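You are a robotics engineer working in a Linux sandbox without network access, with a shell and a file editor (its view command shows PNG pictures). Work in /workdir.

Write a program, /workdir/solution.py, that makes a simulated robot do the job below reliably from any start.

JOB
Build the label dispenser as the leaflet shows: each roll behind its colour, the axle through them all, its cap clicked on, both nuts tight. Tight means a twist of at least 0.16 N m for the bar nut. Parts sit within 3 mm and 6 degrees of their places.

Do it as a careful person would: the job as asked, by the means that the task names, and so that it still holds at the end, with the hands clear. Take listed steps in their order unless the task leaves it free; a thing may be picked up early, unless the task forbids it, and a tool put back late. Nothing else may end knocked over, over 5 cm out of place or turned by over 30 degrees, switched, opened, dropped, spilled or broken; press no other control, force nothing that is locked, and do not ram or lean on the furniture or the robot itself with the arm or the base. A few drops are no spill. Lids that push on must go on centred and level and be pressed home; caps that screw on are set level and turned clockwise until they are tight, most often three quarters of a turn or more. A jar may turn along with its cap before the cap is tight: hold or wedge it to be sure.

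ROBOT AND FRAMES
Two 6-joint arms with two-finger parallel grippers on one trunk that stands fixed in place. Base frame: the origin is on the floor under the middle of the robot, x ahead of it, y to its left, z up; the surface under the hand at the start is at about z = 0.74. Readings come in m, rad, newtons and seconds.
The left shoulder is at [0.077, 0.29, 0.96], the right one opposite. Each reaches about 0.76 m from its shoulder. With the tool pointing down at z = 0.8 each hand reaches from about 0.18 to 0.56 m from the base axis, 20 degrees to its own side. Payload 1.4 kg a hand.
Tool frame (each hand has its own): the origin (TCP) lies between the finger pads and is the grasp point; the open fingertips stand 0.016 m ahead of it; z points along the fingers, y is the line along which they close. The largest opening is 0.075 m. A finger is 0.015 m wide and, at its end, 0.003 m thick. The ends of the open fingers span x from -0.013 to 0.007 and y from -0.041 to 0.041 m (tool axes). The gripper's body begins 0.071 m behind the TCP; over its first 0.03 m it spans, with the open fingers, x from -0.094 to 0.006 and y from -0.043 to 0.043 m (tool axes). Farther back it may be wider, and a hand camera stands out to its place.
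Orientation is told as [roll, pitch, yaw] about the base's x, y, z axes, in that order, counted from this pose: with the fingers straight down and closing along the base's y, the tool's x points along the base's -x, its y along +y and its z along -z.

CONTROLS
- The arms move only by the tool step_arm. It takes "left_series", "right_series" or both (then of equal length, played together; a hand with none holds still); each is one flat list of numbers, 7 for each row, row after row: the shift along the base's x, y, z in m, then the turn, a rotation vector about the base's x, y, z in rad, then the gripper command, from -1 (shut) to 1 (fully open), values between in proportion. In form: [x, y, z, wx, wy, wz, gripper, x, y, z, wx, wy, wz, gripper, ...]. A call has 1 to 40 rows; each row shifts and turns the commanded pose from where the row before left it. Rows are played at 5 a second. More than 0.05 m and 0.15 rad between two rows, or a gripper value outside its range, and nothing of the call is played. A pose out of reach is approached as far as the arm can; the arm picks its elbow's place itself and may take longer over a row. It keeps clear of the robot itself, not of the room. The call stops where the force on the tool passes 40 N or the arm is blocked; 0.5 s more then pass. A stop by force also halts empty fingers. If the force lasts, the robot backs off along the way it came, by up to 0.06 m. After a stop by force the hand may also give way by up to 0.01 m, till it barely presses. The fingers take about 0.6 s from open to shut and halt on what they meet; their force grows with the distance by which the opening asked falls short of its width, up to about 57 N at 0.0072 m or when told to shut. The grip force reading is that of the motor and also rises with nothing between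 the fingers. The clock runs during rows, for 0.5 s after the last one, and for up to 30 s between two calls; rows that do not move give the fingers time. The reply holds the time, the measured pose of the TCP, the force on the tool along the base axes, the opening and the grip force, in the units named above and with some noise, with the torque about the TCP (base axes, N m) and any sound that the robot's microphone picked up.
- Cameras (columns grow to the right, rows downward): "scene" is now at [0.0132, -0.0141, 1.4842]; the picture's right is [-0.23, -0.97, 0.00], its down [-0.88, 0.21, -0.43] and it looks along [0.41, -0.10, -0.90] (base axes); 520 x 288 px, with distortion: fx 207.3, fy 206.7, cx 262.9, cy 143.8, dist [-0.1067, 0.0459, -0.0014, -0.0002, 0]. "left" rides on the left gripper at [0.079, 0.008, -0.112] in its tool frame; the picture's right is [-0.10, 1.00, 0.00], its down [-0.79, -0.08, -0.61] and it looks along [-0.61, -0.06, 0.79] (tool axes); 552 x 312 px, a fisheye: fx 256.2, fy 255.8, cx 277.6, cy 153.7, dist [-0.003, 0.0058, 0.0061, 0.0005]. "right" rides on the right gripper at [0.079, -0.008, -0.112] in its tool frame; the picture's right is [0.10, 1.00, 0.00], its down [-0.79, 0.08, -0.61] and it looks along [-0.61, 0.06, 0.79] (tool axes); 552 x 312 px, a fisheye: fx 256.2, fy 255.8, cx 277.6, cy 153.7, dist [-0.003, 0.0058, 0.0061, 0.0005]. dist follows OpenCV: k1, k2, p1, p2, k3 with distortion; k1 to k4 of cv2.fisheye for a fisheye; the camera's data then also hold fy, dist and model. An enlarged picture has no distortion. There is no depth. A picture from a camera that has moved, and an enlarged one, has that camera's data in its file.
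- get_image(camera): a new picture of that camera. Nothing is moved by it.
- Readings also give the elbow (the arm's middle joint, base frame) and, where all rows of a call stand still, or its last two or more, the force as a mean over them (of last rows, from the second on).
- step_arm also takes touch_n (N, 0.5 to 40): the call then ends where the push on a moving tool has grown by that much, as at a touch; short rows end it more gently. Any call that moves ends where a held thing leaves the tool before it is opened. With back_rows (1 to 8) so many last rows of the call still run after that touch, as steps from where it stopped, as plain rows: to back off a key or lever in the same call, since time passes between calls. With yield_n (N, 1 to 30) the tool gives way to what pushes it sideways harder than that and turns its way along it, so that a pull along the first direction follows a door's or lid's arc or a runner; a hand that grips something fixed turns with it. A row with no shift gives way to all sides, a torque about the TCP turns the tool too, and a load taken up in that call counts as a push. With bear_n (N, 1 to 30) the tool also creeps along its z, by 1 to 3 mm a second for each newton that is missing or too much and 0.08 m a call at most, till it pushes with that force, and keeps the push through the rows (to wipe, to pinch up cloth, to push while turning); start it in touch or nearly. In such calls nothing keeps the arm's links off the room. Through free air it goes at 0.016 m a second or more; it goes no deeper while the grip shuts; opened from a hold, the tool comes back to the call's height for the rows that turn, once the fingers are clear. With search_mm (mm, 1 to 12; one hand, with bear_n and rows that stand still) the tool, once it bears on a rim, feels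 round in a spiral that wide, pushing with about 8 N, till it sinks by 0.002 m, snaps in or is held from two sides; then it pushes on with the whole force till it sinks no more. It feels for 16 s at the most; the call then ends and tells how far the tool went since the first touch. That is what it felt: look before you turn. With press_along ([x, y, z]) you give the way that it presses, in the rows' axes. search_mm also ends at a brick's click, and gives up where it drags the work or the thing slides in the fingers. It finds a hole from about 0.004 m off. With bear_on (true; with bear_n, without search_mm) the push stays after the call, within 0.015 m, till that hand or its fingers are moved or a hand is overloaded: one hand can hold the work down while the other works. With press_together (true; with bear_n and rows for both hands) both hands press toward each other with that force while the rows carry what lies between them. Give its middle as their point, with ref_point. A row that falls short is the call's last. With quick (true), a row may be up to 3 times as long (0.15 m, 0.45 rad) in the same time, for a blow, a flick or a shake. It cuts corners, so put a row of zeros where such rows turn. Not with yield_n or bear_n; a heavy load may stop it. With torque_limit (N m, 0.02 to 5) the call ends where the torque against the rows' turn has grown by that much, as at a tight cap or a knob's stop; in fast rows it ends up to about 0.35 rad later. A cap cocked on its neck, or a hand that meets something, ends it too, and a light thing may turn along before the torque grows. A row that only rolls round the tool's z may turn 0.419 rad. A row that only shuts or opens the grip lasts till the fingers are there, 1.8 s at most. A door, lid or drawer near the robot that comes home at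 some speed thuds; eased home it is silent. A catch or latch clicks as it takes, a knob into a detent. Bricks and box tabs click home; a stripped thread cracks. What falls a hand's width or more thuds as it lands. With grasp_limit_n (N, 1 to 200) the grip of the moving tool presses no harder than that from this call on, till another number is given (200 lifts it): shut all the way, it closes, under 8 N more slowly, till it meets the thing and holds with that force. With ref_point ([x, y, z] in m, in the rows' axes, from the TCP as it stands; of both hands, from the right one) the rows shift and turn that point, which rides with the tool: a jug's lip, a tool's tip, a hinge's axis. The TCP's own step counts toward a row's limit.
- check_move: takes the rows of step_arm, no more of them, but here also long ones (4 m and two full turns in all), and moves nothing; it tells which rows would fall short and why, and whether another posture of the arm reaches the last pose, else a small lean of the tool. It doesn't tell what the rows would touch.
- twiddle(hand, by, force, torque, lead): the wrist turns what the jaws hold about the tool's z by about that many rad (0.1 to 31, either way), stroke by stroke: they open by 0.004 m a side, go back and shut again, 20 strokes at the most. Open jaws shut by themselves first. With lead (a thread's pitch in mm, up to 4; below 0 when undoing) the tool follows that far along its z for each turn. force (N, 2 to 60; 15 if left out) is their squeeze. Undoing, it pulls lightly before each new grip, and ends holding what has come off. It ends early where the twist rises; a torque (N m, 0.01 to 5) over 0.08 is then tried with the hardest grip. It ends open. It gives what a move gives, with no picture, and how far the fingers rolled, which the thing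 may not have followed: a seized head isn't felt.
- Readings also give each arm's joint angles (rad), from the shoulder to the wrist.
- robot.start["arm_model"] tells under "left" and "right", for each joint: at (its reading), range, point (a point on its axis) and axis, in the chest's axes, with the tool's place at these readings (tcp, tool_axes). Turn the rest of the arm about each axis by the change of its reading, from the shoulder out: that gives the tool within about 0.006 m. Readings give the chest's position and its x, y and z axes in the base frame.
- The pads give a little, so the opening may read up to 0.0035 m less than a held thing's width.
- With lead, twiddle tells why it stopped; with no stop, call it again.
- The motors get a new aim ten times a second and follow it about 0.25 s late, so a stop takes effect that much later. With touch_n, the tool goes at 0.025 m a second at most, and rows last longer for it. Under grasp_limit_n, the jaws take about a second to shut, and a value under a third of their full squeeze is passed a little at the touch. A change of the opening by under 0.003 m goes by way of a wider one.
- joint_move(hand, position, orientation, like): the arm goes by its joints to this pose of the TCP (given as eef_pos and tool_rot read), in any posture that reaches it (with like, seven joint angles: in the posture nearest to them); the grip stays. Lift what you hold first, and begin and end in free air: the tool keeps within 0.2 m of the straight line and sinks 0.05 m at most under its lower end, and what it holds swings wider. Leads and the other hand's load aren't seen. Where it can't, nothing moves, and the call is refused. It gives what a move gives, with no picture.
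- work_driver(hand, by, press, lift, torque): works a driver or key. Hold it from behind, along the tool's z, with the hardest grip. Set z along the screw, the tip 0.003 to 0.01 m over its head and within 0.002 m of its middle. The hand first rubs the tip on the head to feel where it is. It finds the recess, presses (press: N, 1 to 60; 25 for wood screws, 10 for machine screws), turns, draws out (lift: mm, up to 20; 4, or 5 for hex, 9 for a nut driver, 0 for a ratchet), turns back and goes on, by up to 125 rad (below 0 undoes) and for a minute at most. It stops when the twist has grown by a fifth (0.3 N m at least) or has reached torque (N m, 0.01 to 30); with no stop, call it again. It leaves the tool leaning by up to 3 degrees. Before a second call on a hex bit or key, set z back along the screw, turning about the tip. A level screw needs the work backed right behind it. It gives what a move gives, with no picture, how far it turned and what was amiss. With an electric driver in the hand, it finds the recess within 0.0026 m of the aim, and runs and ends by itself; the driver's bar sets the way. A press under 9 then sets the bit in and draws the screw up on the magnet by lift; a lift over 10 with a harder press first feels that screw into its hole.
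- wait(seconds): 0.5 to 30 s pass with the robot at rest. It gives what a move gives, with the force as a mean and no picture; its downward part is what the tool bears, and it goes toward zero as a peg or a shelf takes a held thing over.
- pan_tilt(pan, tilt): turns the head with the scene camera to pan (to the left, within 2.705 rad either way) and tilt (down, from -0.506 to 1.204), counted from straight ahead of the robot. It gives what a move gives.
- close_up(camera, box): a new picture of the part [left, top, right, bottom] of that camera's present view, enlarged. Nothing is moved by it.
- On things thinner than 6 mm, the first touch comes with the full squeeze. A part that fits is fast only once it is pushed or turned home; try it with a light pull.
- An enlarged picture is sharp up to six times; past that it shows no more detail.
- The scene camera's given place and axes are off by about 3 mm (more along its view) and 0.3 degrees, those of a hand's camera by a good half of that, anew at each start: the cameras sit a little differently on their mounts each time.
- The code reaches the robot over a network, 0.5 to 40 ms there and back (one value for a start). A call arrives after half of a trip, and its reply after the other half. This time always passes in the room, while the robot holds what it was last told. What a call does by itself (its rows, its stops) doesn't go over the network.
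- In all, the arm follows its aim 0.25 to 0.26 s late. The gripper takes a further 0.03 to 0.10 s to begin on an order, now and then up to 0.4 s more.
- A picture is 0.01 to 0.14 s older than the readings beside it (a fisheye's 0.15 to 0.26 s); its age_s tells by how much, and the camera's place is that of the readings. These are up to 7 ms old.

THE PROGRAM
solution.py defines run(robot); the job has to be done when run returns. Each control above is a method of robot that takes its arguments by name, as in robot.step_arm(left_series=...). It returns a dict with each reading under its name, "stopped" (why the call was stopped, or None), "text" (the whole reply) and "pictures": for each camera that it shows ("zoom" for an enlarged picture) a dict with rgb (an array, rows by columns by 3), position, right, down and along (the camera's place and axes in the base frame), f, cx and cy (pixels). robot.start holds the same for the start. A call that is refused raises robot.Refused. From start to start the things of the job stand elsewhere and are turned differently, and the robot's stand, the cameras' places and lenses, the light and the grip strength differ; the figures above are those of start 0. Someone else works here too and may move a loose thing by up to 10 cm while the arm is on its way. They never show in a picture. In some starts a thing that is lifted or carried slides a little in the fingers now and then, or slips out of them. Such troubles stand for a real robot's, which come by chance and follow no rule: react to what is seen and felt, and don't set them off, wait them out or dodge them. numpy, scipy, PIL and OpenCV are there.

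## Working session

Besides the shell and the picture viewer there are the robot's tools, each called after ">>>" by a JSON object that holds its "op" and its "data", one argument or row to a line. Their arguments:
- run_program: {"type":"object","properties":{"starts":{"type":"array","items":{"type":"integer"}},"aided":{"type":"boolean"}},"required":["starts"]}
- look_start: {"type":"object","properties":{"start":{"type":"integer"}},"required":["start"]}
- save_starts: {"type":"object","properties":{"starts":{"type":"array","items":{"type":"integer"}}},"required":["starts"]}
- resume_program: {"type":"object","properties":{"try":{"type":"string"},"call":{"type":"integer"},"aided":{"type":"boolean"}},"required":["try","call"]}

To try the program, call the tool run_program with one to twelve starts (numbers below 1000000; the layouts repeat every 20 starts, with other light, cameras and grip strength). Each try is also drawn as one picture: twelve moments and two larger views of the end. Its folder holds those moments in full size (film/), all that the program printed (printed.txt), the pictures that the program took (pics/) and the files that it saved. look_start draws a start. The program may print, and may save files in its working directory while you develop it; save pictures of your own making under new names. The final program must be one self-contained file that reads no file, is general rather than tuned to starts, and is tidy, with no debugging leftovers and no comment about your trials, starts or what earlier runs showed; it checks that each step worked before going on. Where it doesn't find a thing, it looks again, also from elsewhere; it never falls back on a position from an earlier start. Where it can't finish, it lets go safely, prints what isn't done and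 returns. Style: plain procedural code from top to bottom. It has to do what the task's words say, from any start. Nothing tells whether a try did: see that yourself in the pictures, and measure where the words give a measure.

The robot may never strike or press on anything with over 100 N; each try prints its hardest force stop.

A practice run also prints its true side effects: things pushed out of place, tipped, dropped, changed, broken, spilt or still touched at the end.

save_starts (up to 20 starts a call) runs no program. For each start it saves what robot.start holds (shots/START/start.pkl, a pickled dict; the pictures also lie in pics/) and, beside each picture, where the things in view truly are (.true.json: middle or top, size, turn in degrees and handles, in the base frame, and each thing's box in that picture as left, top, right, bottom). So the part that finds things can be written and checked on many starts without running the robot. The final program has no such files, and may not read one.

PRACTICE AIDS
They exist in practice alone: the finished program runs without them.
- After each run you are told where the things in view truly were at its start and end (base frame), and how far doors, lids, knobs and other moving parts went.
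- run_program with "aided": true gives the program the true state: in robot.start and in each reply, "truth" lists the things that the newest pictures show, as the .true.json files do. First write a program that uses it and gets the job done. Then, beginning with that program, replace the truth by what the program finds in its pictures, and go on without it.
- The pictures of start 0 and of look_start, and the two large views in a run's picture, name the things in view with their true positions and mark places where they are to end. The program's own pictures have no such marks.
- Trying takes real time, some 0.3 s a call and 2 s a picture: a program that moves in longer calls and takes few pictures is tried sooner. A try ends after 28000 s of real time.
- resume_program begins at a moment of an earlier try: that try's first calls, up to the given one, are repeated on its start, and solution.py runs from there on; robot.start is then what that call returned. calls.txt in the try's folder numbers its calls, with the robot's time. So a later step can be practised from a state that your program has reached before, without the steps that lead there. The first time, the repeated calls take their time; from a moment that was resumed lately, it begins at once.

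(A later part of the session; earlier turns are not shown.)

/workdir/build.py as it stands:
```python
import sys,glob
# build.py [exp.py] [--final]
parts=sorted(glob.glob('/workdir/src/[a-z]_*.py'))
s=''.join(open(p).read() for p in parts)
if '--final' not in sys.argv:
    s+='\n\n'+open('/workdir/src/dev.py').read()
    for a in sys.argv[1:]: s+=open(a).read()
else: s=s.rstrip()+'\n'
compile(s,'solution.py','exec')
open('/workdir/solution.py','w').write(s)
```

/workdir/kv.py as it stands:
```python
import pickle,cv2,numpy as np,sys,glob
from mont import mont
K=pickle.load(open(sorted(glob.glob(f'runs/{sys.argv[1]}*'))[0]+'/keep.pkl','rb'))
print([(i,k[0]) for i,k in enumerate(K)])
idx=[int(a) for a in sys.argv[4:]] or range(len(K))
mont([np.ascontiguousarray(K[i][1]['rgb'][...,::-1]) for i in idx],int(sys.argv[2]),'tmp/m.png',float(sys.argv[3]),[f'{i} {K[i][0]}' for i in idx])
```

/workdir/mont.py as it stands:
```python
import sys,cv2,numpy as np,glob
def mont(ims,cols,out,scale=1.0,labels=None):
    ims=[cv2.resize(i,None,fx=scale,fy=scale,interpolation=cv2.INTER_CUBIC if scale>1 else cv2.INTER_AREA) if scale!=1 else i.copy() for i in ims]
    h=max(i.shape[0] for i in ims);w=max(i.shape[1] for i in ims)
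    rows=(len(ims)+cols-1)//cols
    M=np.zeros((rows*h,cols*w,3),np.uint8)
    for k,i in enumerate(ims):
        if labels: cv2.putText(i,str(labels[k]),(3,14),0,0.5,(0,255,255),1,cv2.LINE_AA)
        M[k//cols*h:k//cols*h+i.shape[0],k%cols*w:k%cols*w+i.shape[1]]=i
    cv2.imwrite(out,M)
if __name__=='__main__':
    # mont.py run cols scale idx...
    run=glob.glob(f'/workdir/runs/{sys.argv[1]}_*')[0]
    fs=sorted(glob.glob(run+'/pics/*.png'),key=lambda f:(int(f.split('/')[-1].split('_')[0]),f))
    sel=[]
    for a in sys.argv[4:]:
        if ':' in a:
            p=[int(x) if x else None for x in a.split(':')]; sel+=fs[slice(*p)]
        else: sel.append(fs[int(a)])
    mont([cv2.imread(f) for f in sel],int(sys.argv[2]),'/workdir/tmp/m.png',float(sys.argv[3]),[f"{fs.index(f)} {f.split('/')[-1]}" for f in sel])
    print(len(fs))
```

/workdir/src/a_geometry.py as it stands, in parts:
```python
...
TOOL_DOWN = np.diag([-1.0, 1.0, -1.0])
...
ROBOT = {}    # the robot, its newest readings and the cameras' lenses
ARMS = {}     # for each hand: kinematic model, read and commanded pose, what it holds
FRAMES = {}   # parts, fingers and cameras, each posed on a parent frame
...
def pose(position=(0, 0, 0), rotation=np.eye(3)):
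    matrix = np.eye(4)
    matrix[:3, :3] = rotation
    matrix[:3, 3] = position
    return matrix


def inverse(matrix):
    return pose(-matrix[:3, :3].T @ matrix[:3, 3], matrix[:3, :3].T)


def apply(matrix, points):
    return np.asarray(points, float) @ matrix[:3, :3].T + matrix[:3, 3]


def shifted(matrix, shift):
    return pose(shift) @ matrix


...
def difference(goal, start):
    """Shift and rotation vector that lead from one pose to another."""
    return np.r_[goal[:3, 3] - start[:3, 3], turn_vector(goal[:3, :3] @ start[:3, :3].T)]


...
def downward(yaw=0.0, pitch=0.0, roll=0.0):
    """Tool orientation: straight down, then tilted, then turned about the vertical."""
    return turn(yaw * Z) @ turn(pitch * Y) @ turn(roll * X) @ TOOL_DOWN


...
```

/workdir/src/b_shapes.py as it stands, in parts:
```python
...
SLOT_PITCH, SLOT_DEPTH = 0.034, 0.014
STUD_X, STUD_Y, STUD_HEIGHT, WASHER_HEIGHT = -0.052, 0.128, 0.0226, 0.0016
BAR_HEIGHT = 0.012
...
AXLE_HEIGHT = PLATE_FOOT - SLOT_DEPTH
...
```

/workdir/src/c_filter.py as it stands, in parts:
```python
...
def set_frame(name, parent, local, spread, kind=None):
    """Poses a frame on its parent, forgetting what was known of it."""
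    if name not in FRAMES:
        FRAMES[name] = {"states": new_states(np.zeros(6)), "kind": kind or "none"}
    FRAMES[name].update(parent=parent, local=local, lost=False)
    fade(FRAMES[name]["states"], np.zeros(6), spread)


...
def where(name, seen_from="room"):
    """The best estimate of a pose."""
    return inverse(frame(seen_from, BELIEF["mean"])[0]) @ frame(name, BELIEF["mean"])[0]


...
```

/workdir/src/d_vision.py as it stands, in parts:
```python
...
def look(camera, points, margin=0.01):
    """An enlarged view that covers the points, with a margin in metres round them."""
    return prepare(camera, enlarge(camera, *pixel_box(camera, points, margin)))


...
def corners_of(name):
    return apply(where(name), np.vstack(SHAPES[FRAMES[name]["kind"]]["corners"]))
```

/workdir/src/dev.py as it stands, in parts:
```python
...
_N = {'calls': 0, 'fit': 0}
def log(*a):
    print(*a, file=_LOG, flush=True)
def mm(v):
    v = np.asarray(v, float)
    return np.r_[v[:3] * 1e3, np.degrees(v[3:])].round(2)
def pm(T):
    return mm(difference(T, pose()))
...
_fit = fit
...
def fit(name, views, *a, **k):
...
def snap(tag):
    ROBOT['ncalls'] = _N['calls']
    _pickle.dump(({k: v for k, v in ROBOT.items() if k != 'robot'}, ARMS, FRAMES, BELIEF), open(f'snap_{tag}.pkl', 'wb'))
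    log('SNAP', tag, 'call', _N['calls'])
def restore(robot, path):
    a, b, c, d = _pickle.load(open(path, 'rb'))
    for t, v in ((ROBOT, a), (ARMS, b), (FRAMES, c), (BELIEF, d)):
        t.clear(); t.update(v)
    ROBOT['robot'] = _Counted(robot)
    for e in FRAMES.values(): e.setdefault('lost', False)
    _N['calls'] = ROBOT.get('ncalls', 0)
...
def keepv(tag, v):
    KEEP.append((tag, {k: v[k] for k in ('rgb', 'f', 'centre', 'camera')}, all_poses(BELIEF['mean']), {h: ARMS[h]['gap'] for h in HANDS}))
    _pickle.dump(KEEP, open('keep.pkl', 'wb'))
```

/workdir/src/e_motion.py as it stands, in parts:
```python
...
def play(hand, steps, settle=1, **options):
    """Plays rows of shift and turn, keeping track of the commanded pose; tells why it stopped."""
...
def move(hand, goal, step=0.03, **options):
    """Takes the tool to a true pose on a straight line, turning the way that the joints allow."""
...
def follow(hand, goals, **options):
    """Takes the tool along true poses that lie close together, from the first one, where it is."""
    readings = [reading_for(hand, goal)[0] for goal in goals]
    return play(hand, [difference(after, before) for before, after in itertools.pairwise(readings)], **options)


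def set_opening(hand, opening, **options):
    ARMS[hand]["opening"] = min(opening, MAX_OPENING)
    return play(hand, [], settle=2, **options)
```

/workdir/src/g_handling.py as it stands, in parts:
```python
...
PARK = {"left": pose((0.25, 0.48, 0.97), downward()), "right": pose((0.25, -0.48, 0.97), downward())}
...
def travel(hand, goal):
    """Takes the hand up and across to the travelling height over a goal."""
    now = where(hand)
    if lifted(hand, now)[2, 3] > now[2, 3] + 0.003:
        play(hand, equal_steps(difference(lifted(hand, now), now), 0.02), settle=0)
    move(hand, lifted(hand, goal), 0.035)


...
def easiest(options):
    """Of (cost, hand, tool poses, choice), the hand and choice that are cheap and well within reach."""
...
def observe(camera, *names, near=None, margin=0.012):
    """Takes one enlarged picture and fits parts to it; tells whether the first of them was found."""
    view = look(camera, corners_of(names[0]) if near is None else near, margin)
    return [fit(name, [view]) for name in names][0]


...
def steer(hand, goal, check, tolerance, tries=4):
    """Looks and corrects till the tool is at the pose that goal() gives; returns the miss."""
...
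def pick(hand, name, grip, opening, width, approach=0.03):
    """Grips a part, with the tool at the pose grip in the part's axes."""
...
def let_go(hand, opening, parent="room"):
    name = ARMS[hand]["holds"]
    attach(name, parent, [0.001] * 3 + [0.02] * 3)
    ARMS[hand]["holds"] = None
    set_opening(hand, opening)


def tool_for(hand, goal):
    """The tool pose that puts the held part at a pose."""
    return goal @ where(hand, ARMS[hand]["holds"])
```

```bash
cd /workdir && cut -c1-200 runs/013_start3/log.txt | sed 's/step_arm left//' | (head -42; echo ...; tail -32); python3 kv.py 013 3 0.7
```

```text
#96 t=82.2  n=2 d=[0. 0. 4. 0. 0. 0.]  p [0.2805, 0.1302, 0.8126] F [-1.6, 1.0, 6.1] M [-0.02, -0.19, -0.01] gap 0.0227 
#97 t=84.3 step_arm right n=8 d=[   0. -120.    0.    0.    0.    0.]  p [0.2778, -0.1128, 0.8395] F [2.5, 0.5, -0.6] M [-0.01, -0.02, 0.0] gap 0.0749 
   fit1 base ['r'] ok 0.935 341 2.26 moved [ 0.4 -2.4 -1.8 -0.4 -0.4 -0. ]
1.3000000000000043 -2.5999999999999996
#99 t=89.4  n=21 d=[   0.83    3.32   -1.49   -3.61    3.97 -148.86] {'torque_limit': 0.3} p [0.2824, 0.1342, 0.811] F [1.3, -0.8, 6.9] M [-0.09, 0.12, 0.05] gap 0.0227 
#100 t=91.0  n=2 d=[0. 0. 0. 0. 0. 0.]  p [0.2827, 0.1344, 0.8114] F [0.5, 0.4, 1.3] M [0.02, 0.01, -0.01] gap 0.0335 
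nut [ 0.04  0.06  5.75 -0.1  -0.01 -0.  ] 0.8041237113402062
#103 t=92.9  n=5 d=[-0.57 -0.34 -0.68 -1.77  2.88 -1.04]  p [0.2808, 0.1328, 0.8071] F [-0.9, -0.4, -2.7] M [-0.01, -0.04, 0.02] gap 0.0335 
#104 t=99.4  n=29 d=[  0.54  -2.81  -0.48   5.64  -5.26 223.31]  p [0.2807, 0.1305, 0.8066] F [-1.8, 2.0, -0.7] M [0.01, -0.03, -0.07] gap 0.0335 
nut [ 0.07  0.11  5.82 -0.09 -0.22 -0.  ] 0.9285714285714286
      steer [ 1.96  1.27  3.1  -0.97 -0.32  1.34]
#106 t=100.8  n=3 d=[ 1.96  1.27  3.1  -0.97 -0.32  1.34]  p [0.2823, 0.1309, 0.8098] F [2.5, -3.1, -0.8] M [0.03, -0.03, -0.05] gap 0.0335 
nut [ 0.08  0.13  5.83 -0.03 -0.29 -0.  ] 0.8979591836734694
      steer [ 0.66  0.93 -0.48  0.02  0.1   0.2 ]
#108 t=102.0  n=2 d=[ 0.66  0.93 -0.48  0.02  0.1   0.2 ]  p [0.2827, 0.1318, 0.8097] F [-0.3, 0.0, 0.7] M [0.0, -0.03, -0.04] gap 0.0335 
nut [ 0.09  0.16  5.83  0.02 -0.38 -0.  ] 0.8469387755102041
      steer [-0.06  0.24 -0.54 -0.02  0.12 -0.12]
#110 t=104.0  n=2 d=[0. 0. 0. 0. 0. 0.] {'grasp_limit_n': 20} p [0.2826, 0.1321, 0.8099] F [-3.5, 0.5, 0.1] M [-0.01, -0.17, 0.03] gap 0.023 
#111 t=110.9  n=32 d=[  -0.48    2.82   -0.09   -5.75    5.53 -223.3 ] {'torque_limit': 0.3} p [0.2827, 0.1347, 0.8104] F [1.8, -2.4, 4.8] M [0.06, 0.14, 0.07] gap 0.023 
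#112 t=112.5  n=2 d=[0. 0. 0. 0. 0. 0.]  p [0.2825, 0.1345, 0.8106] F [0.3, -0.3, -0.7] M [-0.01, 0.01, 0.0] gap 0.0338 
nut [ 0.01  0.04  5.17 -0.    0.07  0.  ] 0.8469387755102041
#114 t=113.7  n=2 d=[-0.52 -0.15 -0.43 -0.2  -0.34 -1.01]  p [0.2832, 0.1344, 0.8092] F [0.7, -0.5, 0.0] M [0.01, 0.0, 0.02] gap 0.0338 
#115 t=120.1  n=29 d=[  0.47  -2.7   -0.54   5.43  -5.33 223.31]  p [0.2835, 0.1328, 0.808] F [2.3, -1.3, -1.5] M [0.01, -0.01, -0.04] gap 0.0338 
nut [ 0.04  0.07  5.25  0.01 -0.02 -0.  ] 0.9081632653061225
      steer [-0.8  -1.17  0.55  0.16 -0.31  0.53]
#117 t=121.2  n=2 d=[-0.8  -1.17  0.55  0.16 -0.31  0.53]  p [0.2829, 0.1309, 0.8099] F [1.3, -1.2, -0.9] M [0.0, 0.01, -0.05] gap 0.0338 
nut [ 0.05  0.09  5.28  0.04 -0.06 -0.  ] 0.9387755102040817
      steer [-0.54  0.25 -0.8   0.26 -0.03  0.03]
#119 t=123.2  n=2 d=[0. 0. 0. 0. 0. 0.] {'grasp_limit_n': 20} p [0.2826, 0.1316, 0.8096] F [-2.7, 1.5, -0.6] M [-0.07, 0.01, 0.02] gap 0.023 
#120 t=130.1  n=32 d=[  -0.43    2.82   -0.1    -5.67    5.43 -223.3 ] {'torque_limit': 0.3} p [0.2824, 0.1343, 0.8098] F [1.0, -1.4, 3.1] M [-0.15, 0.0, 0.03] gap 0.023 
#121 t=131.2  n=2 d=[0. 0. 0. 0. 0. 0.]  p [0.2821, 0.1345, 0.8091] F [-2.6, 2.8, 0.7] M [0.01, -0.01, -0.01] gap 0.0342 
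nut [-0.01  0.01  4.58 -0.39  0.07 -0.  ] 0.8673469387755102
#123 t=132.4  n=2 d=[ 0.02 -0.41  0.32 -0.45 -0.18 -0.44]  p [0.2822, 0.1342, 0.8096] F [1.5, -1.9, -1.1] M [0.01, 0.0, 0.03] gap 0.0342 
#124 t=138.7  n=29 d=[  0.41  -2.71  -0.53   5.32  -5.23 223.32]  p [0.282, 0.1308, 0.8086] F [-1.4, 1.5, -1.9] M [0.04, -0.05, -0.09] gap 0.0342 
nut [ 0.03  0.06  4.6  -0.21 -0.14 -0.  ] 0.8775510204081632
      steer [ 0.79  0.73 -0.17 -0.1  -0.3   0.13]
#126 t=139.9  n=2 d=[ 0.79  0.73 -0.17 -0.1  -0.3   0.13]  p [0.2823, 0.1311, 0.8085] F [-1.7, 0.5, 0.6] M [0.02, 0.0, -0.05] gap 0.0342 
nut [ 0.06  0.09  4.67 -0.15 -0.2  -0.  ] 0.9183673469387755
      steer [ 0.33  0.65 -0.22 -0.08 -0.26  0.08]
#128 t=141.9  n=2 d=[0. 0. 0. 0. 0. 0.] {'grasp_limit_n': 20} p [0.2823, 0.1308, 0.8082] F [-1.4, 1.5, -0.3] M [-0.02, -0.03, 0.03] gap 0.023 
#129 t=148.9  n=32 d=[  -0.4     2.82   -0.09   -5.62    5.42 -223.3 ] {'torque_limit': 0.3} p [0.2832, 0.1349, 0.8089] F [1.3, -1.6, 2.5] M [-0.15, -0.05, 0.04] gap 0.023 
#130 t=150.0  n=2 d=[0. 0. 0. 0. 0. 0.]  p [0.283, 0.1348, 0.809] F [-0.9, -0.4, 0.2] M [0.0, -0.01, 0.02] gap 0.0342 
...
 steer [-0.55 -0.74  0.69  0.22 -0.01  0.53]
#164 t=216.8  n=2 d=[0. 0. 0. 0. 0. 0.] {'grasp_limit_n': 20} p [0.283, 0.1327, 0.8051] F [-0.2, 0.1, -0.4] M [0.03, 0.09, -0.01] gap 0.023 
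#165 t=223.7  n=32 d=[  -0.22    2.79   -0.09   -5.43    5.34 -223.31] {'torque_limit': 0.3} p [0.2823, 0.1346, 0.8053] F [1.3, -3.2, 3.5] M [-0.04, 0.04, 0.05] gap 0.023 
#166 t=225.1  n=2 d=[0. 0. 0. 0. 0. 0.]  p [0.2821, 0.1343, 0.8055] F [0.5, 0.4, -0.3] M [0.0, 0.0, -0.03] gap 0.0342 
nut [-0.04  0.08  1.41 -0.26 -0.27  0.  ] 0.8469387755102041
#168 t=226.2  n=2 d=[ 0.28  0.22  0.75 -0.28 -0.03  0.03]  p [0.2826, 0.1354, 0.806] F [0.8, -2.5, -0.8] M [0.0, -0.02, 0.03] gap 0.0342 
#169 t=232.6  n=29 d=[  0.26  -2.73  -0.57   5.09  -5.17 223.32]  p [0.2829, 0.1337, 0.8048] F [-0.2, -0.8, -1.6] M [0.01, -0.06, -0.02] gap 0.0342 
nut [-0.03  0.12  1.47 -0.21 -0.25 -0.  ] 0.8571428571428571
      steer [ 0.29 -1.67 -0.23  0.15  0.04  0.57]
#171 t=233.8  n=2 d=[ 0.29 -1.67 -0.23  0.15  0.04  0.57]  p [0.2826, 0.1322, 0.8048] F [-0.6, 0.8, 0.6] M [0.0, -0.02, -0.01] gap 0.0342 
nut [-0.01  0.16  1.55 -0.07 -0.17 -0.  ] 0.8367346938775511
      steer [-0.42 -1.1  -0.19  0.16  0.04 -0.55]
#173 t=234.9  n=2 d=[-0.42 -1.1  -0.19  0.16  0.04 -0.55]  p [0.2841, 0.1303, 0.8049] F [-2.2, 1.8, -0.1] M [0.0, -0.02, 0.02] gap 0.0342 
nut [-0.02  0.15  1.57 -0.13 -0.16 -0.  ] 0.9175257731958762
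      steer [-1.84  0.86 -0.51  0.24  0.18 -0.26]
#175 t=236.8  n=2 d=[0. 0. 0. 0. 0. 0.] {'grasp_limit_n': 20} p [0.2819, 0.13, 0.805] F [2.4, -1.2, 0.7] M [0.03, 0.15, -0.02] gap 0.0234 
#176 t=243.8  n=32 d=[  -0.2     2.85   -0.05   -5.41    5.43 -223.31] {'torque_limit': 0.3} p [0.2831, 0.1347, 0.8055] F [1.6, -1.9, 2.9] M [-0.13, -0.07, 0.01] gap 0.023 
#177 t=244.7  n=2 d=[0. 0. 0. 0. 0. 0.]  p [0.2824, 0.1344, 0.8045] F [2.1, -1.3, -0.8] M [0.06, -0.01, 0.06] gap 0.0342 
nut [-0.02  0.05  0.84 -0.09  0.2  -0.  ] 0.6530612244897959
#179 t=245.9  n=2 d=[-0.51 -1.17  1.41 -0.68 -0.16 -0.45]  p [0.2818, 0.1335, 0.8059] F [1.4, -3.1, -1.4] M [0.03, 0.0, 0.06] gap 0.0342 
#180 t=252.2  n=29 d=[  0.23  -2.74  -0.53   5.11  -5.09 223.33]  p [0.2812, 0.129, 0.8049] F [2.7, -0.5, -1.1] M [0.01, 0.01, 0.0] gap 0.0342 
nut [-0.05  0.07  0.88 -0.22 -0.   -0.  ] 0.9591836734693877
      steer [ 0.47  2.16 -0.68 -0.48 -0.29  0.28]
#182 t=253.4  n=2 d=[ 0.47  2.16 -0.68 -0.48 -0.29  0.28]  p [0.282, 0.1314, 0.8042] F [3.3, -1.9, -1.1] M [0.05, 0.01, 0.01] gap 0.0342 
nut [-0.01  0.08  0.91 -0.15  0.04 -0.  ] 0.7959183673469388
      steer [ 1.26  0.9   0.05 -0.3  -0.09  0.1 ]
#184 t=254.5  n=2 d=[ 1.26  0.9   0.05 -0.3  -0.09  0.1 ]  p [0.2836, 0.1328, 0.8038] F [2.5, -1.6, -1.4] M [0.1, 0.02, 0.06] gap 0.0342 
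nut [-0.05  0.09  0.93 -0.17  0.11 -0.  ] 0.8673469387755102
      steer [-0.12 -0.67  0.47  0.32 -0.17 -0.17]
#186 t=256.4  n=2 d=[0. 0. 0. 0. 0. 0.] {'grasp_limit_n': 20} p [0.2824, 0.1323, 0.8043] F [-1.0, 2.1, 0.7] M [-0.05, 0.1, -0.02] gap 0.023 
SNAP near call 186
[(0, 'side'), (1, 'side'), (2, 'side'), (3, 'side')]
```

View /workdir/tmp/m.png

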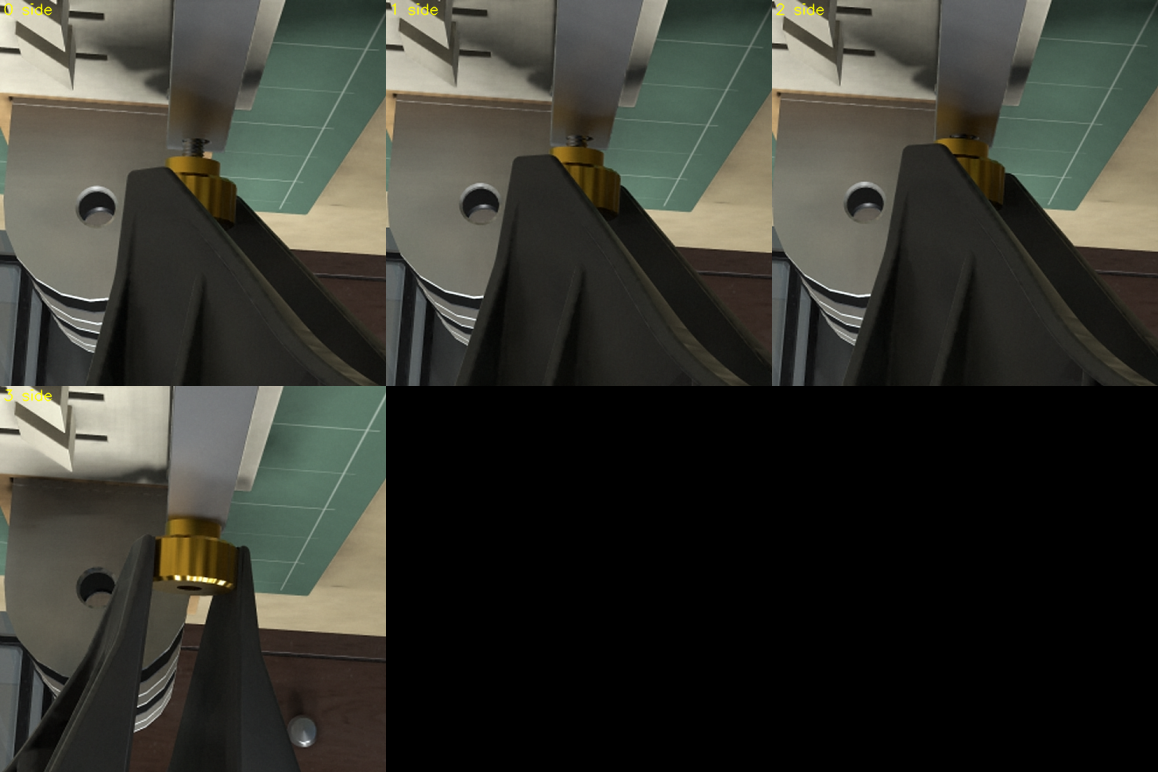

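```bash
cd /workdir && cat > exp6.py <<'E'


def run(robot):
    restore(robot,'/workdir/runs/013_start3/snap_near.pkl')
    hand='left'; name='nut 1'; r=ROBOT['robot']
    stud=np.array([STUD_X,STUD_Y,WASHER_HEIGHT+BAR_HEIGHT])
    def grip(yaw,h): return where('base')@pose(stud+(h+0.022)*Z,downward(yaw))
    hi,lo=1.3,-2.6
    def check():
        v=look(hand,[apply(where('base'),stud)],0.06)
        _fit('base',[v]); _fit('bar',[v]); _fit(name,[v]); log('nut',pm(inverse(pose(stud))@where(name,'base')),FRAMES[name]['match']['share'])
    h=0.0009
    for force in (20,20,35,200):
        set_opening(hand,0,grasp_limit_n=force)
        ys=np.linspace(hi,lo,31)
        for i in range(0,30 if force==20 else 12,2):
            follow(hand,[grip(y,h) for y in ys[i:i+3]],settle=2)
            L=ROBOT['last']; log('T',force,i,mm(difference(ARMS[hand]['aim'],ARMS[hand]['read'])),L['left_moment'],L['left_mean force'],L['left_grip_force'],L['left_finger_gap'],L.get('sound'))
        set_frame(name,'base',pose(stud+h*Z),[0.0003,0.0003,0.001,0.02,0.02,0.001])
        set_opening(hand,0.034); check(); h=where(name,'base')[2,3]-stud[2]
        follow(hand,[grip(y,h) for y in ys[:i+3][::-1]])
        steer(hand,lambda:grip(hi,h),check,0.001,2)
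    log(list(L.keys()))
    travel(hand,PARK[hand])
E
python3 build.py exp6.py
```

```text
(no output)
```

>>> {"op": "resume_program", "data": {
  "try": "013_start3",
  "call": 186,
  "aided": true
}}

```text
start 3: the program ran to its end; ended at 352 s after 70 calls; force stops 0; side effects: none; picture: runs/014_start3/film.png
truly, at the start (base frame, m): end plate middle [0.307, 0.332, 0.787], turned -90.0 degrees; divider middle [0.307, 0.406, 0.787], turned -90.0 degrees; divider middle [0.307, 0.184, 0.787], turned -90.0 degrees; divider middle [0.307, 0.295, 0.787], turned -90.0 degrees; divider middle [0.307, 0.369, 0.787], turned -90.0 degrees; divider middle [0.307, 0.258, 0.787], turned -90.0 degrees; end plate middle [0.307, 0.221, 0.787], turned -90.0 degrees; red label roll middle [0.282, -0.375, 0.779], turned -51.0 degrees; orange label roll middle [0.397, -0.215, 0.779], turned -51.0 degrees; yellow label roll middle [0.282, -0.295, 0.779], turned -51.0 degrees; green label roll middle [0.282, -0.215, 0.779], turned -51.0 degrees; blue label roll middle [0.397, -0.375, 0.779], turned -51.0 degrees; purple label roll middle [0.397, -0.295, 0.779], turned -51.0 degrees; axle middle [0.417, -0.004, 0.768], turned -19.0 degrees; guide bar middle [0.469, 0.0, 0.765], turned -90.0 degrees; axle cap middle [0.432, 0.16, 0.759], turned 33.0 degrees
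truly, at the end (base frame, m): end plate middle [0.307, 0.332, 0.787], turned -90.0 degrees; divider middle [0.307, 0.406, 0.787], turned -90.0 degrees; divider middle [0.307, 0.184, 0.787], turned -90.0 degrees; divider middle [0.307, 0.295, 0.787], turned -90.0 degrees; divider middle [0.307, 0.369, 0.787], turned -90.0 degrees; divider middle [0.307, 0.258, 0.787], turned -90.0 degrees; end plate middle [0.307, 0.221, 0.787], turned -90.0 degrees; red label roll middle [0.282, -0.375, 0.779], turned 0.0 degrees; orange label roll middle [0.397, -0.215, 0.779], turned 0.0 degrees; yellow label roll middle [0.282, -0.295, 0.779], turned 0.0 degrees; green label roll middle [0.282, -0.215, 0.779], turned 0.0 degrees; blue label roll middle [0.397, -0.375, 0.779], turned 0.0 degrees; purple label roll middle [0.397, -0.295, 0.779], turned 0.0 degrees; axle middle [0.417, -0.004, 0.768], turned -21.0 degrees; guide bar middle [0.28, 0.0, 0.779], turned -90.0 degrees; axle cap middle [0.432, 0.16, 0.759], turned 33.0 degrees
```

```bash
cd /workdir && grep -v '^#' runs/014_start3/log.txt | cut -c1-420; grep '^#' runs/014_start3/log.txt | grep -v 'gap [0-9.]* $' | cut -c1-250
```

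```text
T 20 0 [ 2.49 -0.89  3.54 -0.28 -0.25 -2.4 ] [0.15, 0.02, 0.04] [-3.31, 0.81, 1.2] 16.5 0.023 None
T 20 2 [ 2.66 -0.33  3.09 -0.04 -0.33 -2.38] [0.09, 0.12, 0.03] [-0.99, -0.03, -0.73] 16.3 0.023 None
T 20 4 [ 2.31 -0.57  3.03  0.07 -0.36 -2.49] [0.03, 0.07, 0.01] [-4.02, 0.94, -1.71] 16.0 0.023 None
T 20 6 [ 2.28 -0.21  2.83 -0.04 -0.16 -2.66] [0.01, 0.03, 0.04] [-3.63, 1.4, -1.54] 15.5 0.023 None
T 20 8 [ 2.47  0.45  2.89 -0.02 -0.02 -2.38] [0.08, -0.01, 0.07] [-3.34, 1.33, 0.24] 16.1 0.023 None
T 20 10 [ 2.41  0.69  2.69  0.03 -0.29 -2.56] [0.08, -0.01, 0.08] [-3.32, 1.67, 0.26] 16.1 0.023 None
T 20 12 [ 2.8   1.11  2.83  0.21  0.03 -2.46] [-0.08, 0.0, 0.04] [-2.78, 1.74, 0.72] 15.9 0.023 None
T 20 14 [ 2.85  1.18  2.7   0.16 -0.06 -2.3 ] [-0.07, 0.02, 0.03] [-0.16, -0.09, 0.61] 16.0 0.023 None
T 20 16 [ 2.78  1.28  2.49  0.32 -0.04 -2.71] [0.01, 0.03, 0.09] [2.11, -2.57, 1.55] 16.3 0.023 None
T 20 18 [ 2.88  1.48  2.51  0.41 -0.04 -2.43] [0.0, 0.07, 0.08] [2.42, -2.58, 1.1] 15.7 0.023 None
T 20 20 [ 2.84  1.17  2.36  0.36 -0.24 -2.73] [-0.04, -0.11, 0.02] [2.06, -3.37, 0.97] 16.2 0.023 None
T 20 22 [ 3.26  1.21  2.64  0.47 -0.02 -2.21] [-0.01, 0.08, 0.06] [2.24, -3.33, 1.17] 16.2 0.023 None
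T 20 24 [ 3.52  1.29  2.66  0.5  -0.2  -2.32] [-0.08, -0.05, 0.05] [1.92, -2.39, 0.19] 16.4 0.023 None
T 20 26 [ 3.9   1.38  3.14  0.54 -0.22 -2.31] [-0.17, -0.06, 0.03] [-0.84, 0.42, 0.73] 16.5 0.023 None
T 20 28 [ 3.67  0.48  3.38  0.39 -0.1  -2.19] [-0.01, -0.06, 0.03] [1.06, -1.78, 0.43] 17.0 0.023 None
nut [ 0.01  0.06  0.49 -0.25 -0.17 -0.  ] 0.7857142857142857
nut [-0.    0.06  0.45 -0.25 -0.26 -0.  ] 0.8367346938775511
      steer [ 0.02 -1.53 -0.98  0.52  0.19  0.2 ]
nut [-0.02  0.06  0.46 -0.28 -0.22 -0.  ] 0.9081632653061225
      steer [-1.26  0.86 -1.86  0.37  0.4  -0.26]
nut [-0.03  0.06  0.46 -0.3  -0.14 -0.  ] 0.8571428571428571
      steer [-0.11  0.39  0.2  -0.06 -0.15 -0.23]
T 20 0 [ 2.16 -0.02  1.95 -0.06 -0.05 -2.36] [-0.03, -0.09, 0.03] [-3.33, 0.84, 0.14] 17.0 0.023 None
T 20 2 [ 2.13 -0.07  2.    0.13 -0.38 -2.98] [0.09, 0.08, 0.13] [-4.02, 1.04, -0.01] 16.3 0.023 None
T 20 4 [ 2.59  0.49  1.63 -0.2  -0.36 -3.25] [0.01, 0.11, 0.14] [-3.1, 2.28, 0.13] 16.4 0.023 None
T 20 6 [ 2.17  0.45  1.54 -0.51 -0.14 -3.07] [0.04, -0.05, 0.16] [-3.43, 2.43, 1.95] 17.4 0.023 None
T 20 8 [ 2.07  0.61  1.9  -0.27 -0.26 -2.61] [-0.07, -0.03, 0.15] [-2.45, 2.42, 2.7] 17.0 0.023 None
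T 20 10 [ 2.72  0.45  2.21 -0.16 -0.05 -3.24] [0.0, -0.03, 0.16] [-2.78, 2.53, 2.49] 16.6 0.023 None
T 20 12 [ 2.52  0.45  2.16 -0.38 -0.07 -3.41] [0.09, -0.01, 0.16] [-0.55, 0.41, 2.08] 17.0 0.023 None
T 20 14 [ 2.89  0.11  2.64 -0.25  0.09 -3.02] [-0.07, 0.01, 0.13] [1.01, -0.23, 2.48] 17.4 0.023 None
T 20 16 [ 2.13  1.29  2.66 -0.23  0.23 -3.25] [-0.02, -0.07, 0.15] [0.74, -0.79, 1.08] 15.6 0.023 None
T 20 18 [ 2.83 -0.12  2.5  -0.24  0.32 -3.31] [-0.02, 0.02, 0.16] [3.86, -1.82, 0.14] 17.7 0.023 None
T 20 20 [ 2.71 -0.15  2.77 -0.1   0.17 -3.15] [0.01, -0.12, 0.1] [2.92, -2.37, -0.13] 17.2 0.023 None
T 20 22 [ 2.63  0.48  3.18 -0.17  0.41 -3.15] [-0.03, 0.14, 0.18] [2.86, -1.15, -0.36] 16.3 0.023 None
T 20 24 [ 2.19 -0.15  2.82 -0.03  0.29 -3.03] [-0.01, 0.02, 0.15] [2.76, -2.83, -0.05] 17.1 0.023 None
T 20 26 [ 2.17 -0.16  2.81  0.01  0.56 -3.14] [0.0, 0.12, 0.17] [3.4, -2.4, -0.31] 17.0 0.023 None
T 20 28 [ 2.74 -0.07  3.36  0.29  0.39 -2.9 ] [-0.12, -0.08, 0.15] [0.82, -1.46, -0.12] 16.4 0.023 None
nut [-0.02  0.03  0.29 -0.08  0.07 -0.  ] 0.7628865979381443
nut [-0.02  0.07  0.32  0.02 -0.11 -0.  ] 0.6938775510204082
      steer [ 1.02 -0.33  1.39 -0.37 -0.02  0.28]
nut [-0.04  0.02  0.33 -0.23 -0.03  0.  ] 0.7857142857142857
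      steer [-0.09  0.41  0.45  0.06  0.03  0.01]
T 35 0 [ 2.7  -1.12  3.02 -0.47 -0.46 -3.79] [0.19, 0.17, 0.25] [0.59, -1.34, -0.11] 32.8 0.0227 None
T 35 2 [ 2.66 -0.77  3.05 -0.65 -0.25 -3.78] [-0.01, -0.14, 0.31] [-2.4, 1.69, -0.76] 34.0 0.023 None
T 35 4 [ 1.51 -1.22  2.77 -0.5   0.13 -3.94] [0.2, 0.12, 0.26] [-3.06, 1.12, -2.64] 33.0 0.0227 None
T 35 6 [-1.13 -0.97  2.56 -0.68  0.62 -4.16] [0.1, 0.08, 0.37] [-0.63, 1.59, -0.43] 32.6 0.0227 None
T 35 8 [-1.65  0.18  2.81 -0.48  1.24 -3.87] [-0.04, 0.08, 0.28] [-1.26, 3.22, 2.08] 33.2 0.0227 None
T 35 10 [-4.33  2.12  2.61  0.16  1.7  -2.85] [0.16, -0.05, 0.2] [2.0, -0.99, 2.87] 32.9 0.022 None
nut [ 0.05  0.11  0.69 -0.15  0.02  0.  ] 0.8673469387755102
nut [-0.01  0.14  0.74  0.27 -0.18 -0.  ] 0.7857142857142857
      steer [-0.54 -0.69  1.19 -0.16 -0.09 -0.31]
T 200 0 [ 2.75 -1.31  3.   -0.59 -0.49 -4.88] [0.17, 0.21, 0.45] [-2.22, -0.18, -0.36] 57.0 0.0227 None
T 200 2 [ 2.02 -1.44  2.77 -0.89 -0.49 -5.78] [0.14, -0.01, 0.59] [-5.01, 2.01, -0.19] 56.9 0.0227 None
T 200 4 [ 3.38  0.44  2.73 -0.47 -0.6  -5.36] [-0.07, 0.13, 0.57] [-4.19, 3.0, -0.22] 57.2 0.0227 None
T 200 6 [ 0.96 -0.29  2.45 -0.57  0.07 -5.13] [0.24, 0.01, 0.53] [-1.64, 0.78, 0.1] 57.4 0.0227 None
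T 200 8 [ 3.06  0.68  2.71 -0.57 -0.29 -5.75] [0.02, 0.08, 0.57] [-1.35, 2.26, 0.76] 56.9 0.0227 None
T 200 10 [ 0.91  1.04  2.42 -0.5   0.52 -5.53] [0.08, -0.09, 0.57] [-1.25, 2.02, 0.68] 56.7 0.0227 None
nut [-0.01  0.06  0.73 -0.22 -0.   -0.  ] 0.8247422680412371
nut [-0.09  0.12  0.83  0.3  -0.29 -0.  ] 0.8469387755102041
      steer [ 0.16  0.29  0.99 -0.03 -0.28 -0.04]
['stopped', 'text', 't', 'left_eef_pos', 'left_tool_rot', 'left_wrist_force', 'left_mean force', 'left_moment', 'left_finger_gap', 'left_grip_force', 'left_joint angles', 'left_elbow', 'right_eef_pos', 'right_tool_rot', 'right_wrist_force', 'right_mean force', 'right_moment', 'right_finger_gap', 'right_grip_force', 'right_joint angles', 'right_elbow', "left joints allow a turn about the tool's z of", 'chest position'
```

```bash
cd /workdir
cat > exp7.py <<'E'


def run(robot):
    restore(robot,'/workdir/runs/010_start3/snap_cal.pkl'); _N['calls']=28
    hand='left'
    for name,k in(('plate 2',3),('plate 5',-3),('plate 1',-2),('plate 3',-1),('plate 4',0)):
        seat=pose((0,k*SLOT_PITCH,AXLE_HEIGHT))
        options=[]
        for pitch in (0,-0.2,-0.4,-0.6):
            g=pose((0,0,0.016),downward(0,pitch)); options.append((abs(pitch),hand,[where(name)@g,where('base')@seat@g],g))
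        hand,g=easiest(options); log('=====',name,pm(inverse(pose(rotation=TOOL_DOWN))@g))
        pick(hand,name,g,0.022,0.005,0.035)
        over=lambda h: tool_for(hand,where('base')@shifted(seat,(SLOT_DEPTH+h)*Z))
        travel(hand,over(0))
        def check():
            v=look(hand,[apply(where('base'),seat[:3,3]-0.015*Z)],0.05)
            fit('base',[v]); fit(name,[v]); return v
        v=check()
        if k==3:
            keepv('held',v)
            move('right',where('base')@pose((0,-0.08,0.08),downward(1.57,-0.7)),settle=2); observe('right','base')
            v=look('right',corners_of(name),0.005); keepv('side',v); fit(name,[v]); travel('right',PARK['right'])
        move(hand,over(0.008),0.02)
        steer(hand,lambda:over(0.003),check,0.0004,4)
        if k==3: keepv('held',check())
        for j in range(3):
            play(hand,[np.r_[-0.003*Z,0,0,0]]*2); check(); log('plate',pm(inverse(seat)@where(name,'base')))
            if where(name,'base')[2,3]-seat[2,3]>0.0125: snap('stuck'); return
        let_go(hand,0.02,'base'); check(); log('plate',pm(inverse(seat)@where(name,'base')))
    travel(hand,PARK[hand])
    snap('plates')
E
python3 build.py exp7.py
```

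```text
(no output)
```

>>> {"op": "resume_program", "data": {
  "try": "010_start3",
  "call": 28,
  "aided": true
}}

```text
start 3: the program ran to its end; ended at 109 s after 86 calls; force stops 0; side effects: ld plate2 is still touched; picture: runs/015_start3/film.png
truly, at the start (base frame, m): end plate middle [0.307, 0.332, 0.787], turned -90.0 degrees; divider middle [0.307, 0.406, 0.787], turned -90.0 degrees; divider middle [0.307, 0.184, 0.787], turned -90.0 degrees; divider middle [0.307, 0.295, 0.787], turned -90.0 degrees; divider middle [0.307, 0.369, 0.787], turned -90.0 degrees; divider middle [0.307, 0.258, 0.787], turned -90.0 degrees; end plate middle [0.307, 0.221, 0.787], turned -90.0 degrees; red label roll middle [0.282, -0.375, 0.779], turned -51.0 degrees; orange label roll middle [0.397, -0.215, 0.779], turned -51.0 degrees; yellow label roll middle [0.282, -0.295, 0.779], turned -51.0 degrees; green label roll middle [0.282, -0.215, 0.779], turned -51.0 degrees; blue label roll middle [0.397, -0.375, 0.779], turned -51.0 degrees; purple label roll middle [0.397, -0.295, 0.779], turned -51.0 degrees; axle middle [0.417, -0.004, 0.768], turned -19.0 degrees; guide bar middle [0.469, 0.0, 0.765], turned -90.0 degrees; axle cap middle [0.432, 0.16, 0.759], turned 33.0 degrees
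truly, at the end (base frame, m): end plate middle [0.332, -0.102, 0.793], turned -90.0 degrees; divider middle [0.307, 0.406, 0.787], turned -90.0 degrees; divider middle [0.332, -0.068, 0.805], turned -90.0 degrees; divider middle [0.307, 0.295, 0.787], turned -90.0 degrees; divider middle [0.307, 0.369, 0.787], turned -90.0 degrees; divider middle [0.307, 0.258, 0.787], turned -90.0 degrees; end plate middle [0.332, 0.1, 0.793], turned -90.0 degrees; red label roll middle [0.282, -0.375, 0.779], turned 0.0 degrees; orange label roll middle [0.397, -0.215, 0.779], turned 0.0 degrees; yellow label roll middle [0.282, -0.295, 0.779], turned 0.0 degrees; green label roll middle [0.282, -0.215, 0.779], turned 0.0 degrees; blue label roll middle [0.397, -0.375, 0.779], turned 0.0 degrees; purple label roll middle [0.397, -0.295, 0.779], turned 0.0 degrees; axle middle [0.417, -0.004, 0.768], turned -19.0 degrees; guide bar middle [0.469, 0.0, 0.765], turned -90.0 degrees; axle cap middle [0.432, 0.16, 0.759], turned 33.0 degrees
```

```bash
cd /workdir && grep -E '^(plate|=====|      steer|SNAP)|FAIL|plate . ' runs/015_start3/log.txt | cut -c1-130 | tail -90; grep '^#' runs/015_start3/log.txt | tail -4 | cut -c1-200; python3 kv.py 015 3 1
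```

```text
===== plate 2 [  0.     0.   -16.     0.   -11.46   0.  ]
   fit1 plate 2 ['l'] ok 0.85 160 0.997 moved [ 0.8  1.7  0.1  0.5 -0.1  0.2]
   fit2 plate 2 ['l'] ok 0.875 160 0.328 moved [ 0.2 -0.1  0.   0.  -0.1  0. ]
      steer [ 0.58  0.14 -3.54  0.28  0.05  0.42]
   fit3 plate 2 ['l'] ok 0.887 151 0.601 moved [ 0.4 -0.6  0.  -0.  -0.1 -0. ]
      steer [-0.7  -0.48  1.34 -0.05 -0.21  0.1 ]
   fit5 plate 2 ['l'] ok 0.939 98 0.947 moved [ 0.2  0.3  0.4 -0.5 -0.8 -0.1]
   fit7 plate 2 ['r'] ok 0.6 95 2.12 moved [-0.1 -0.1  0.1  0.1  1.2  0. ]
   fit9 plate 2 ['l'] ok 0.892 102 0.654 moved [-0.  0.  0.  0. -0.  0.]
      steer [ 0.29 -0.75 -7.54  0.29 -0.09  0.14]
   fit11 plate 2 ['l'] ok 0.894 104 0.594 moved [-0.  0.  0.  0.  0.  0.]
      steer [-0.66 -0.67 -0.37 -0.12  0.21 -0.31]
   fit13 plate 2 ['l'] ok 0.846 104 0.403 moved [-0.  0.  0.  0. -0.  0.]
      steer [ 0.03 -0.71  1.25 -0.13  0.04 -0.25]
   fit15 plate 2 ['l'] ok 0.904 104 0.489 moved [-0.  0.  0.  0. -0.  0.]
      steer [-0.79  0.39  0.97 -0.12  0.15 -0.  ]
   fit17 plate 2 ['l'] ok 0.875 104 0.324 moved [-0.  0.  0.  0. -0.  0.]
      steer [-0.27  0.19  0.83 -0.18  0.08  0.01]
   fit19 plate 2 ['l'] ok 0.875 104 0.29 moved [-0.  0.  0.  0. -0.  0.]
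   fit21 plate 2 ['l'] ok 0.863 73 0.204 moved [-0. -0.  0.  0. -0. -0.]
plate [ 0.11 -0.06 12.06  0.17 -0.08 -0.02]
   fit23 plate 2 ['l'] ok 0.853 68 0.295 moved [-0. -0.  0.  0. -0. -0.]
plate [ 0.28 -0.2   6.41  0.2  -0.02 -0.02]
   fit25 plate 2 ['l'] ok 0.797 64 0.143 moved [-0. -0.  0.  0. -0. -0.]
plate [-0.09 -0.08  2.85  0.21  0.01 -0.09]
   fit27 plate 2 ['l'] ok 0.912 113 3.37 moved [-0.8 -2.  -0.6  2.9 -0.2  0.2]
plate [-0.83 -2.06  2.25  3.1  -0.22  0.1 ]
===== plate 5 [  0.     0.   -16.     0.   -22.92   0.  ]
   fit28 plate 5 ['l'] ok 0.897 156 0.899 moved [-1.7 -0.9 -0.9  0.3  0.1  0.1]
   fit29 plate 5 ['l'] ok 0.878 156 0.981 moved [-0.8 -0.5 -0.4  0.   0.  -0.1]
      steer [-0.61 -1.03 -2.04  0.09 -0.04  0.06]
   fit30 plate 5 ['l'] ok 0.897 155 0.305 moved [ 0.  -0.2 -0.   0.  -0.  -0. ]
      steer [-0.36  0.72 -0.1   0.22 -0.19  0.24]
   fit32 plate 5 ['l'] ok 0.932 103 1.89 moved [ 1.  -0.9  1.1  0.2 -0.8 -0. ]
   fit34 plate 5 ['l'] ok 0.91 111 0.678 moved [-0.1 -0.   0.  -0.  -0.2 -0. ]
      steer [ 0.19 -0.94 -6.96  0.07  0.59  0.15]
   fit36 plate 5 ['l'] ok 0.91 111 0.574 moved [-0.  -0.   0.  -0.  -0.2 -0. ]
      steer [-0.14 -0.3   1.36 -0.14  0.31  0.1 ]
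   fit38 plate 5 ['l'] ok 0.919 111 0.462 moved [-0.1 -0.   0.  -0.  -0.1 -0. ]
      steer [-0.27  0.75  0.29 -0.1   0.34  0.13]
   fit40 plate 5 ['l'] ok 0.928 111 0.474 moved [-0.1  0.   0.1 -0.  -0.1 -0. ]
      steer [ 0.05  0.37  0.59 -0.13  0.44  0.15]
   fit42 plate 5 ['l'] ok 0.863 80 0.233 moved [-0.   0.   0.  -0.  -0.1  0. ]
plate [ 0.61  0.32 12.03  0.04 -0.32  0.12]
   fit44 plate 5 ['l'] ok 0.851 74 0.24 moved [-0.  0.  0. -0. -0.  0.]
plate [ 0.89  0.36  7.11  0.07 -0.3   0.17]
   fit46 plate 5 ['l'] ok 0.838 68 0.176 moved [-0.  -0.  -0.  -0.  -0.1  0. ]
plate [ 1.05  0.36  2.97  0.01 -0.43  0.2 ]
   fit48 plate 5 ['l'] ok 0.706 109 0.61 moved [-0.4 -0.2 -0.2 -0.4  0.1 -0.2]
plate [ 0.69  0.17  2.75 -0.39 -0.35 -0.01]
===== plate 1 [  0.     0.   -16.     0.   -22.92   0.  ]
   fit49 plate 1 ['l'] ok 0.892 148 0.518 moved [-0.8  1.  -0.4  0.1 -0.  -0. ]
   fit50 plate 1 ['l'] ok 0.782 156 0.517 moved [-0.3 -0.  -0.5  0.  -0.  -0. ]
      steer [-1.46 -1.28 -1.86 -0.06 -0.13 -0.3 ]
   fit51 plate 1 ['l'] ok 0.871 155 0.751 moved [-0.5 -0.6  0.1 -0.  -0.  -0.1]
      steer [ 1.09  0.11 -0.59 -0.03  0.09  0.18]
   fit52 plate 1 ['l'] ok 0.813 155 0.953 moved [ 0.4  0.2  0.1  0.  -0.1  0.1]
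      steer [ 0.96  0.11  0.81 -0.09 -0.13  0.16]
   fit54 plate 1 ['l'] ok 0.903 103 1.51 moved [ 1.  -0.2  0.9  0.1 -0.8  0. ]
   fit56 plate 1 ['l'] ok 0.883 111 0.399 moved [-0.  -0.  -0.  -0.  -0.2 -0. ]
      steer [-1.08 -1.38 -6.61 -0.26  0.59  0.13]
   fit58 plate 1 ['l'] ok 0.874 111 0.51 moved [-0.1  0.   0.  -0.  -0.1 -0. ]
      steer [-0.65 -0.41 -0.6  -0.03  0.38  0.17]
   fit60 plate 1 ['l'] ok 0.883 111 0.397 moved [-0.  -0.  -0.  -0.  -0.1 -0. ]
      steer [-0.62  0.46  0.52  0.09  0.02 -0.04]
   fit62 plate 1 ['l'] ok 0.856 111 0.459 moved [-0.  -0.  -0.  -0.  -0.1 -0. ]
      steer [ 0.64  0.13  1.75  0.08 -0.06 -0.03]
   fit64 plate 1 ['l'] ok 0.892 111 0.386 moved [-0.   0.   0.  -0.  -0.1 -0. ]
      steer [ 0.24  0.84  0.09  0.12  0.09 -0.02]
   fit66 plate 1 ['l'] ok 0.795 83 0.25 moved [-0.  0.  0. -0. -0. -0.]
plate [-0.43 -0.38 14.01 -0.11 -0.15  0.04]
SNAP stuck call 114
#107 t=105.6 step_arm left n=2 d=[-0.65 -0.41 -0.6  -0.03  0.38  0.17]  p [0.3372, -0.0648, 0.8322] F [0.4, -1.6, 0.9] M [0.04, -0.02, 0.04] gap 0.0043 
#109 t=106.7 step_arm left n=2 d=[-0.62  0.46  0.52  0.09  0.02 -0.04]  p [0.3365, -0.064, 0.8317] F [-1.6, 1.9, -0.2] M [0.03, -0.04, -0.02] gap 0.0043 
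#111 t=107.9 step_arm left n=2 d=[ 0.64  0.13  1.75  0.08 -0.06 -0.03]  p [0.3369, -0.065, 0.8334] F [-0.8, 1.4, -1.9] M [0.01, -0.05, -0.02] gap 0.0043 
#113 t=109.2 step_arm left n=3 d=[ 0.  0. -6.  0.  0.  0.]  p [0.3367, -0.0642, 0.8301] F [1.6, -1.7, 1.6] M [0.04, 0.04, -0.02] gap 0.0043 
[(0, 'held'), (1, 'side'), (2, 'held')]
```

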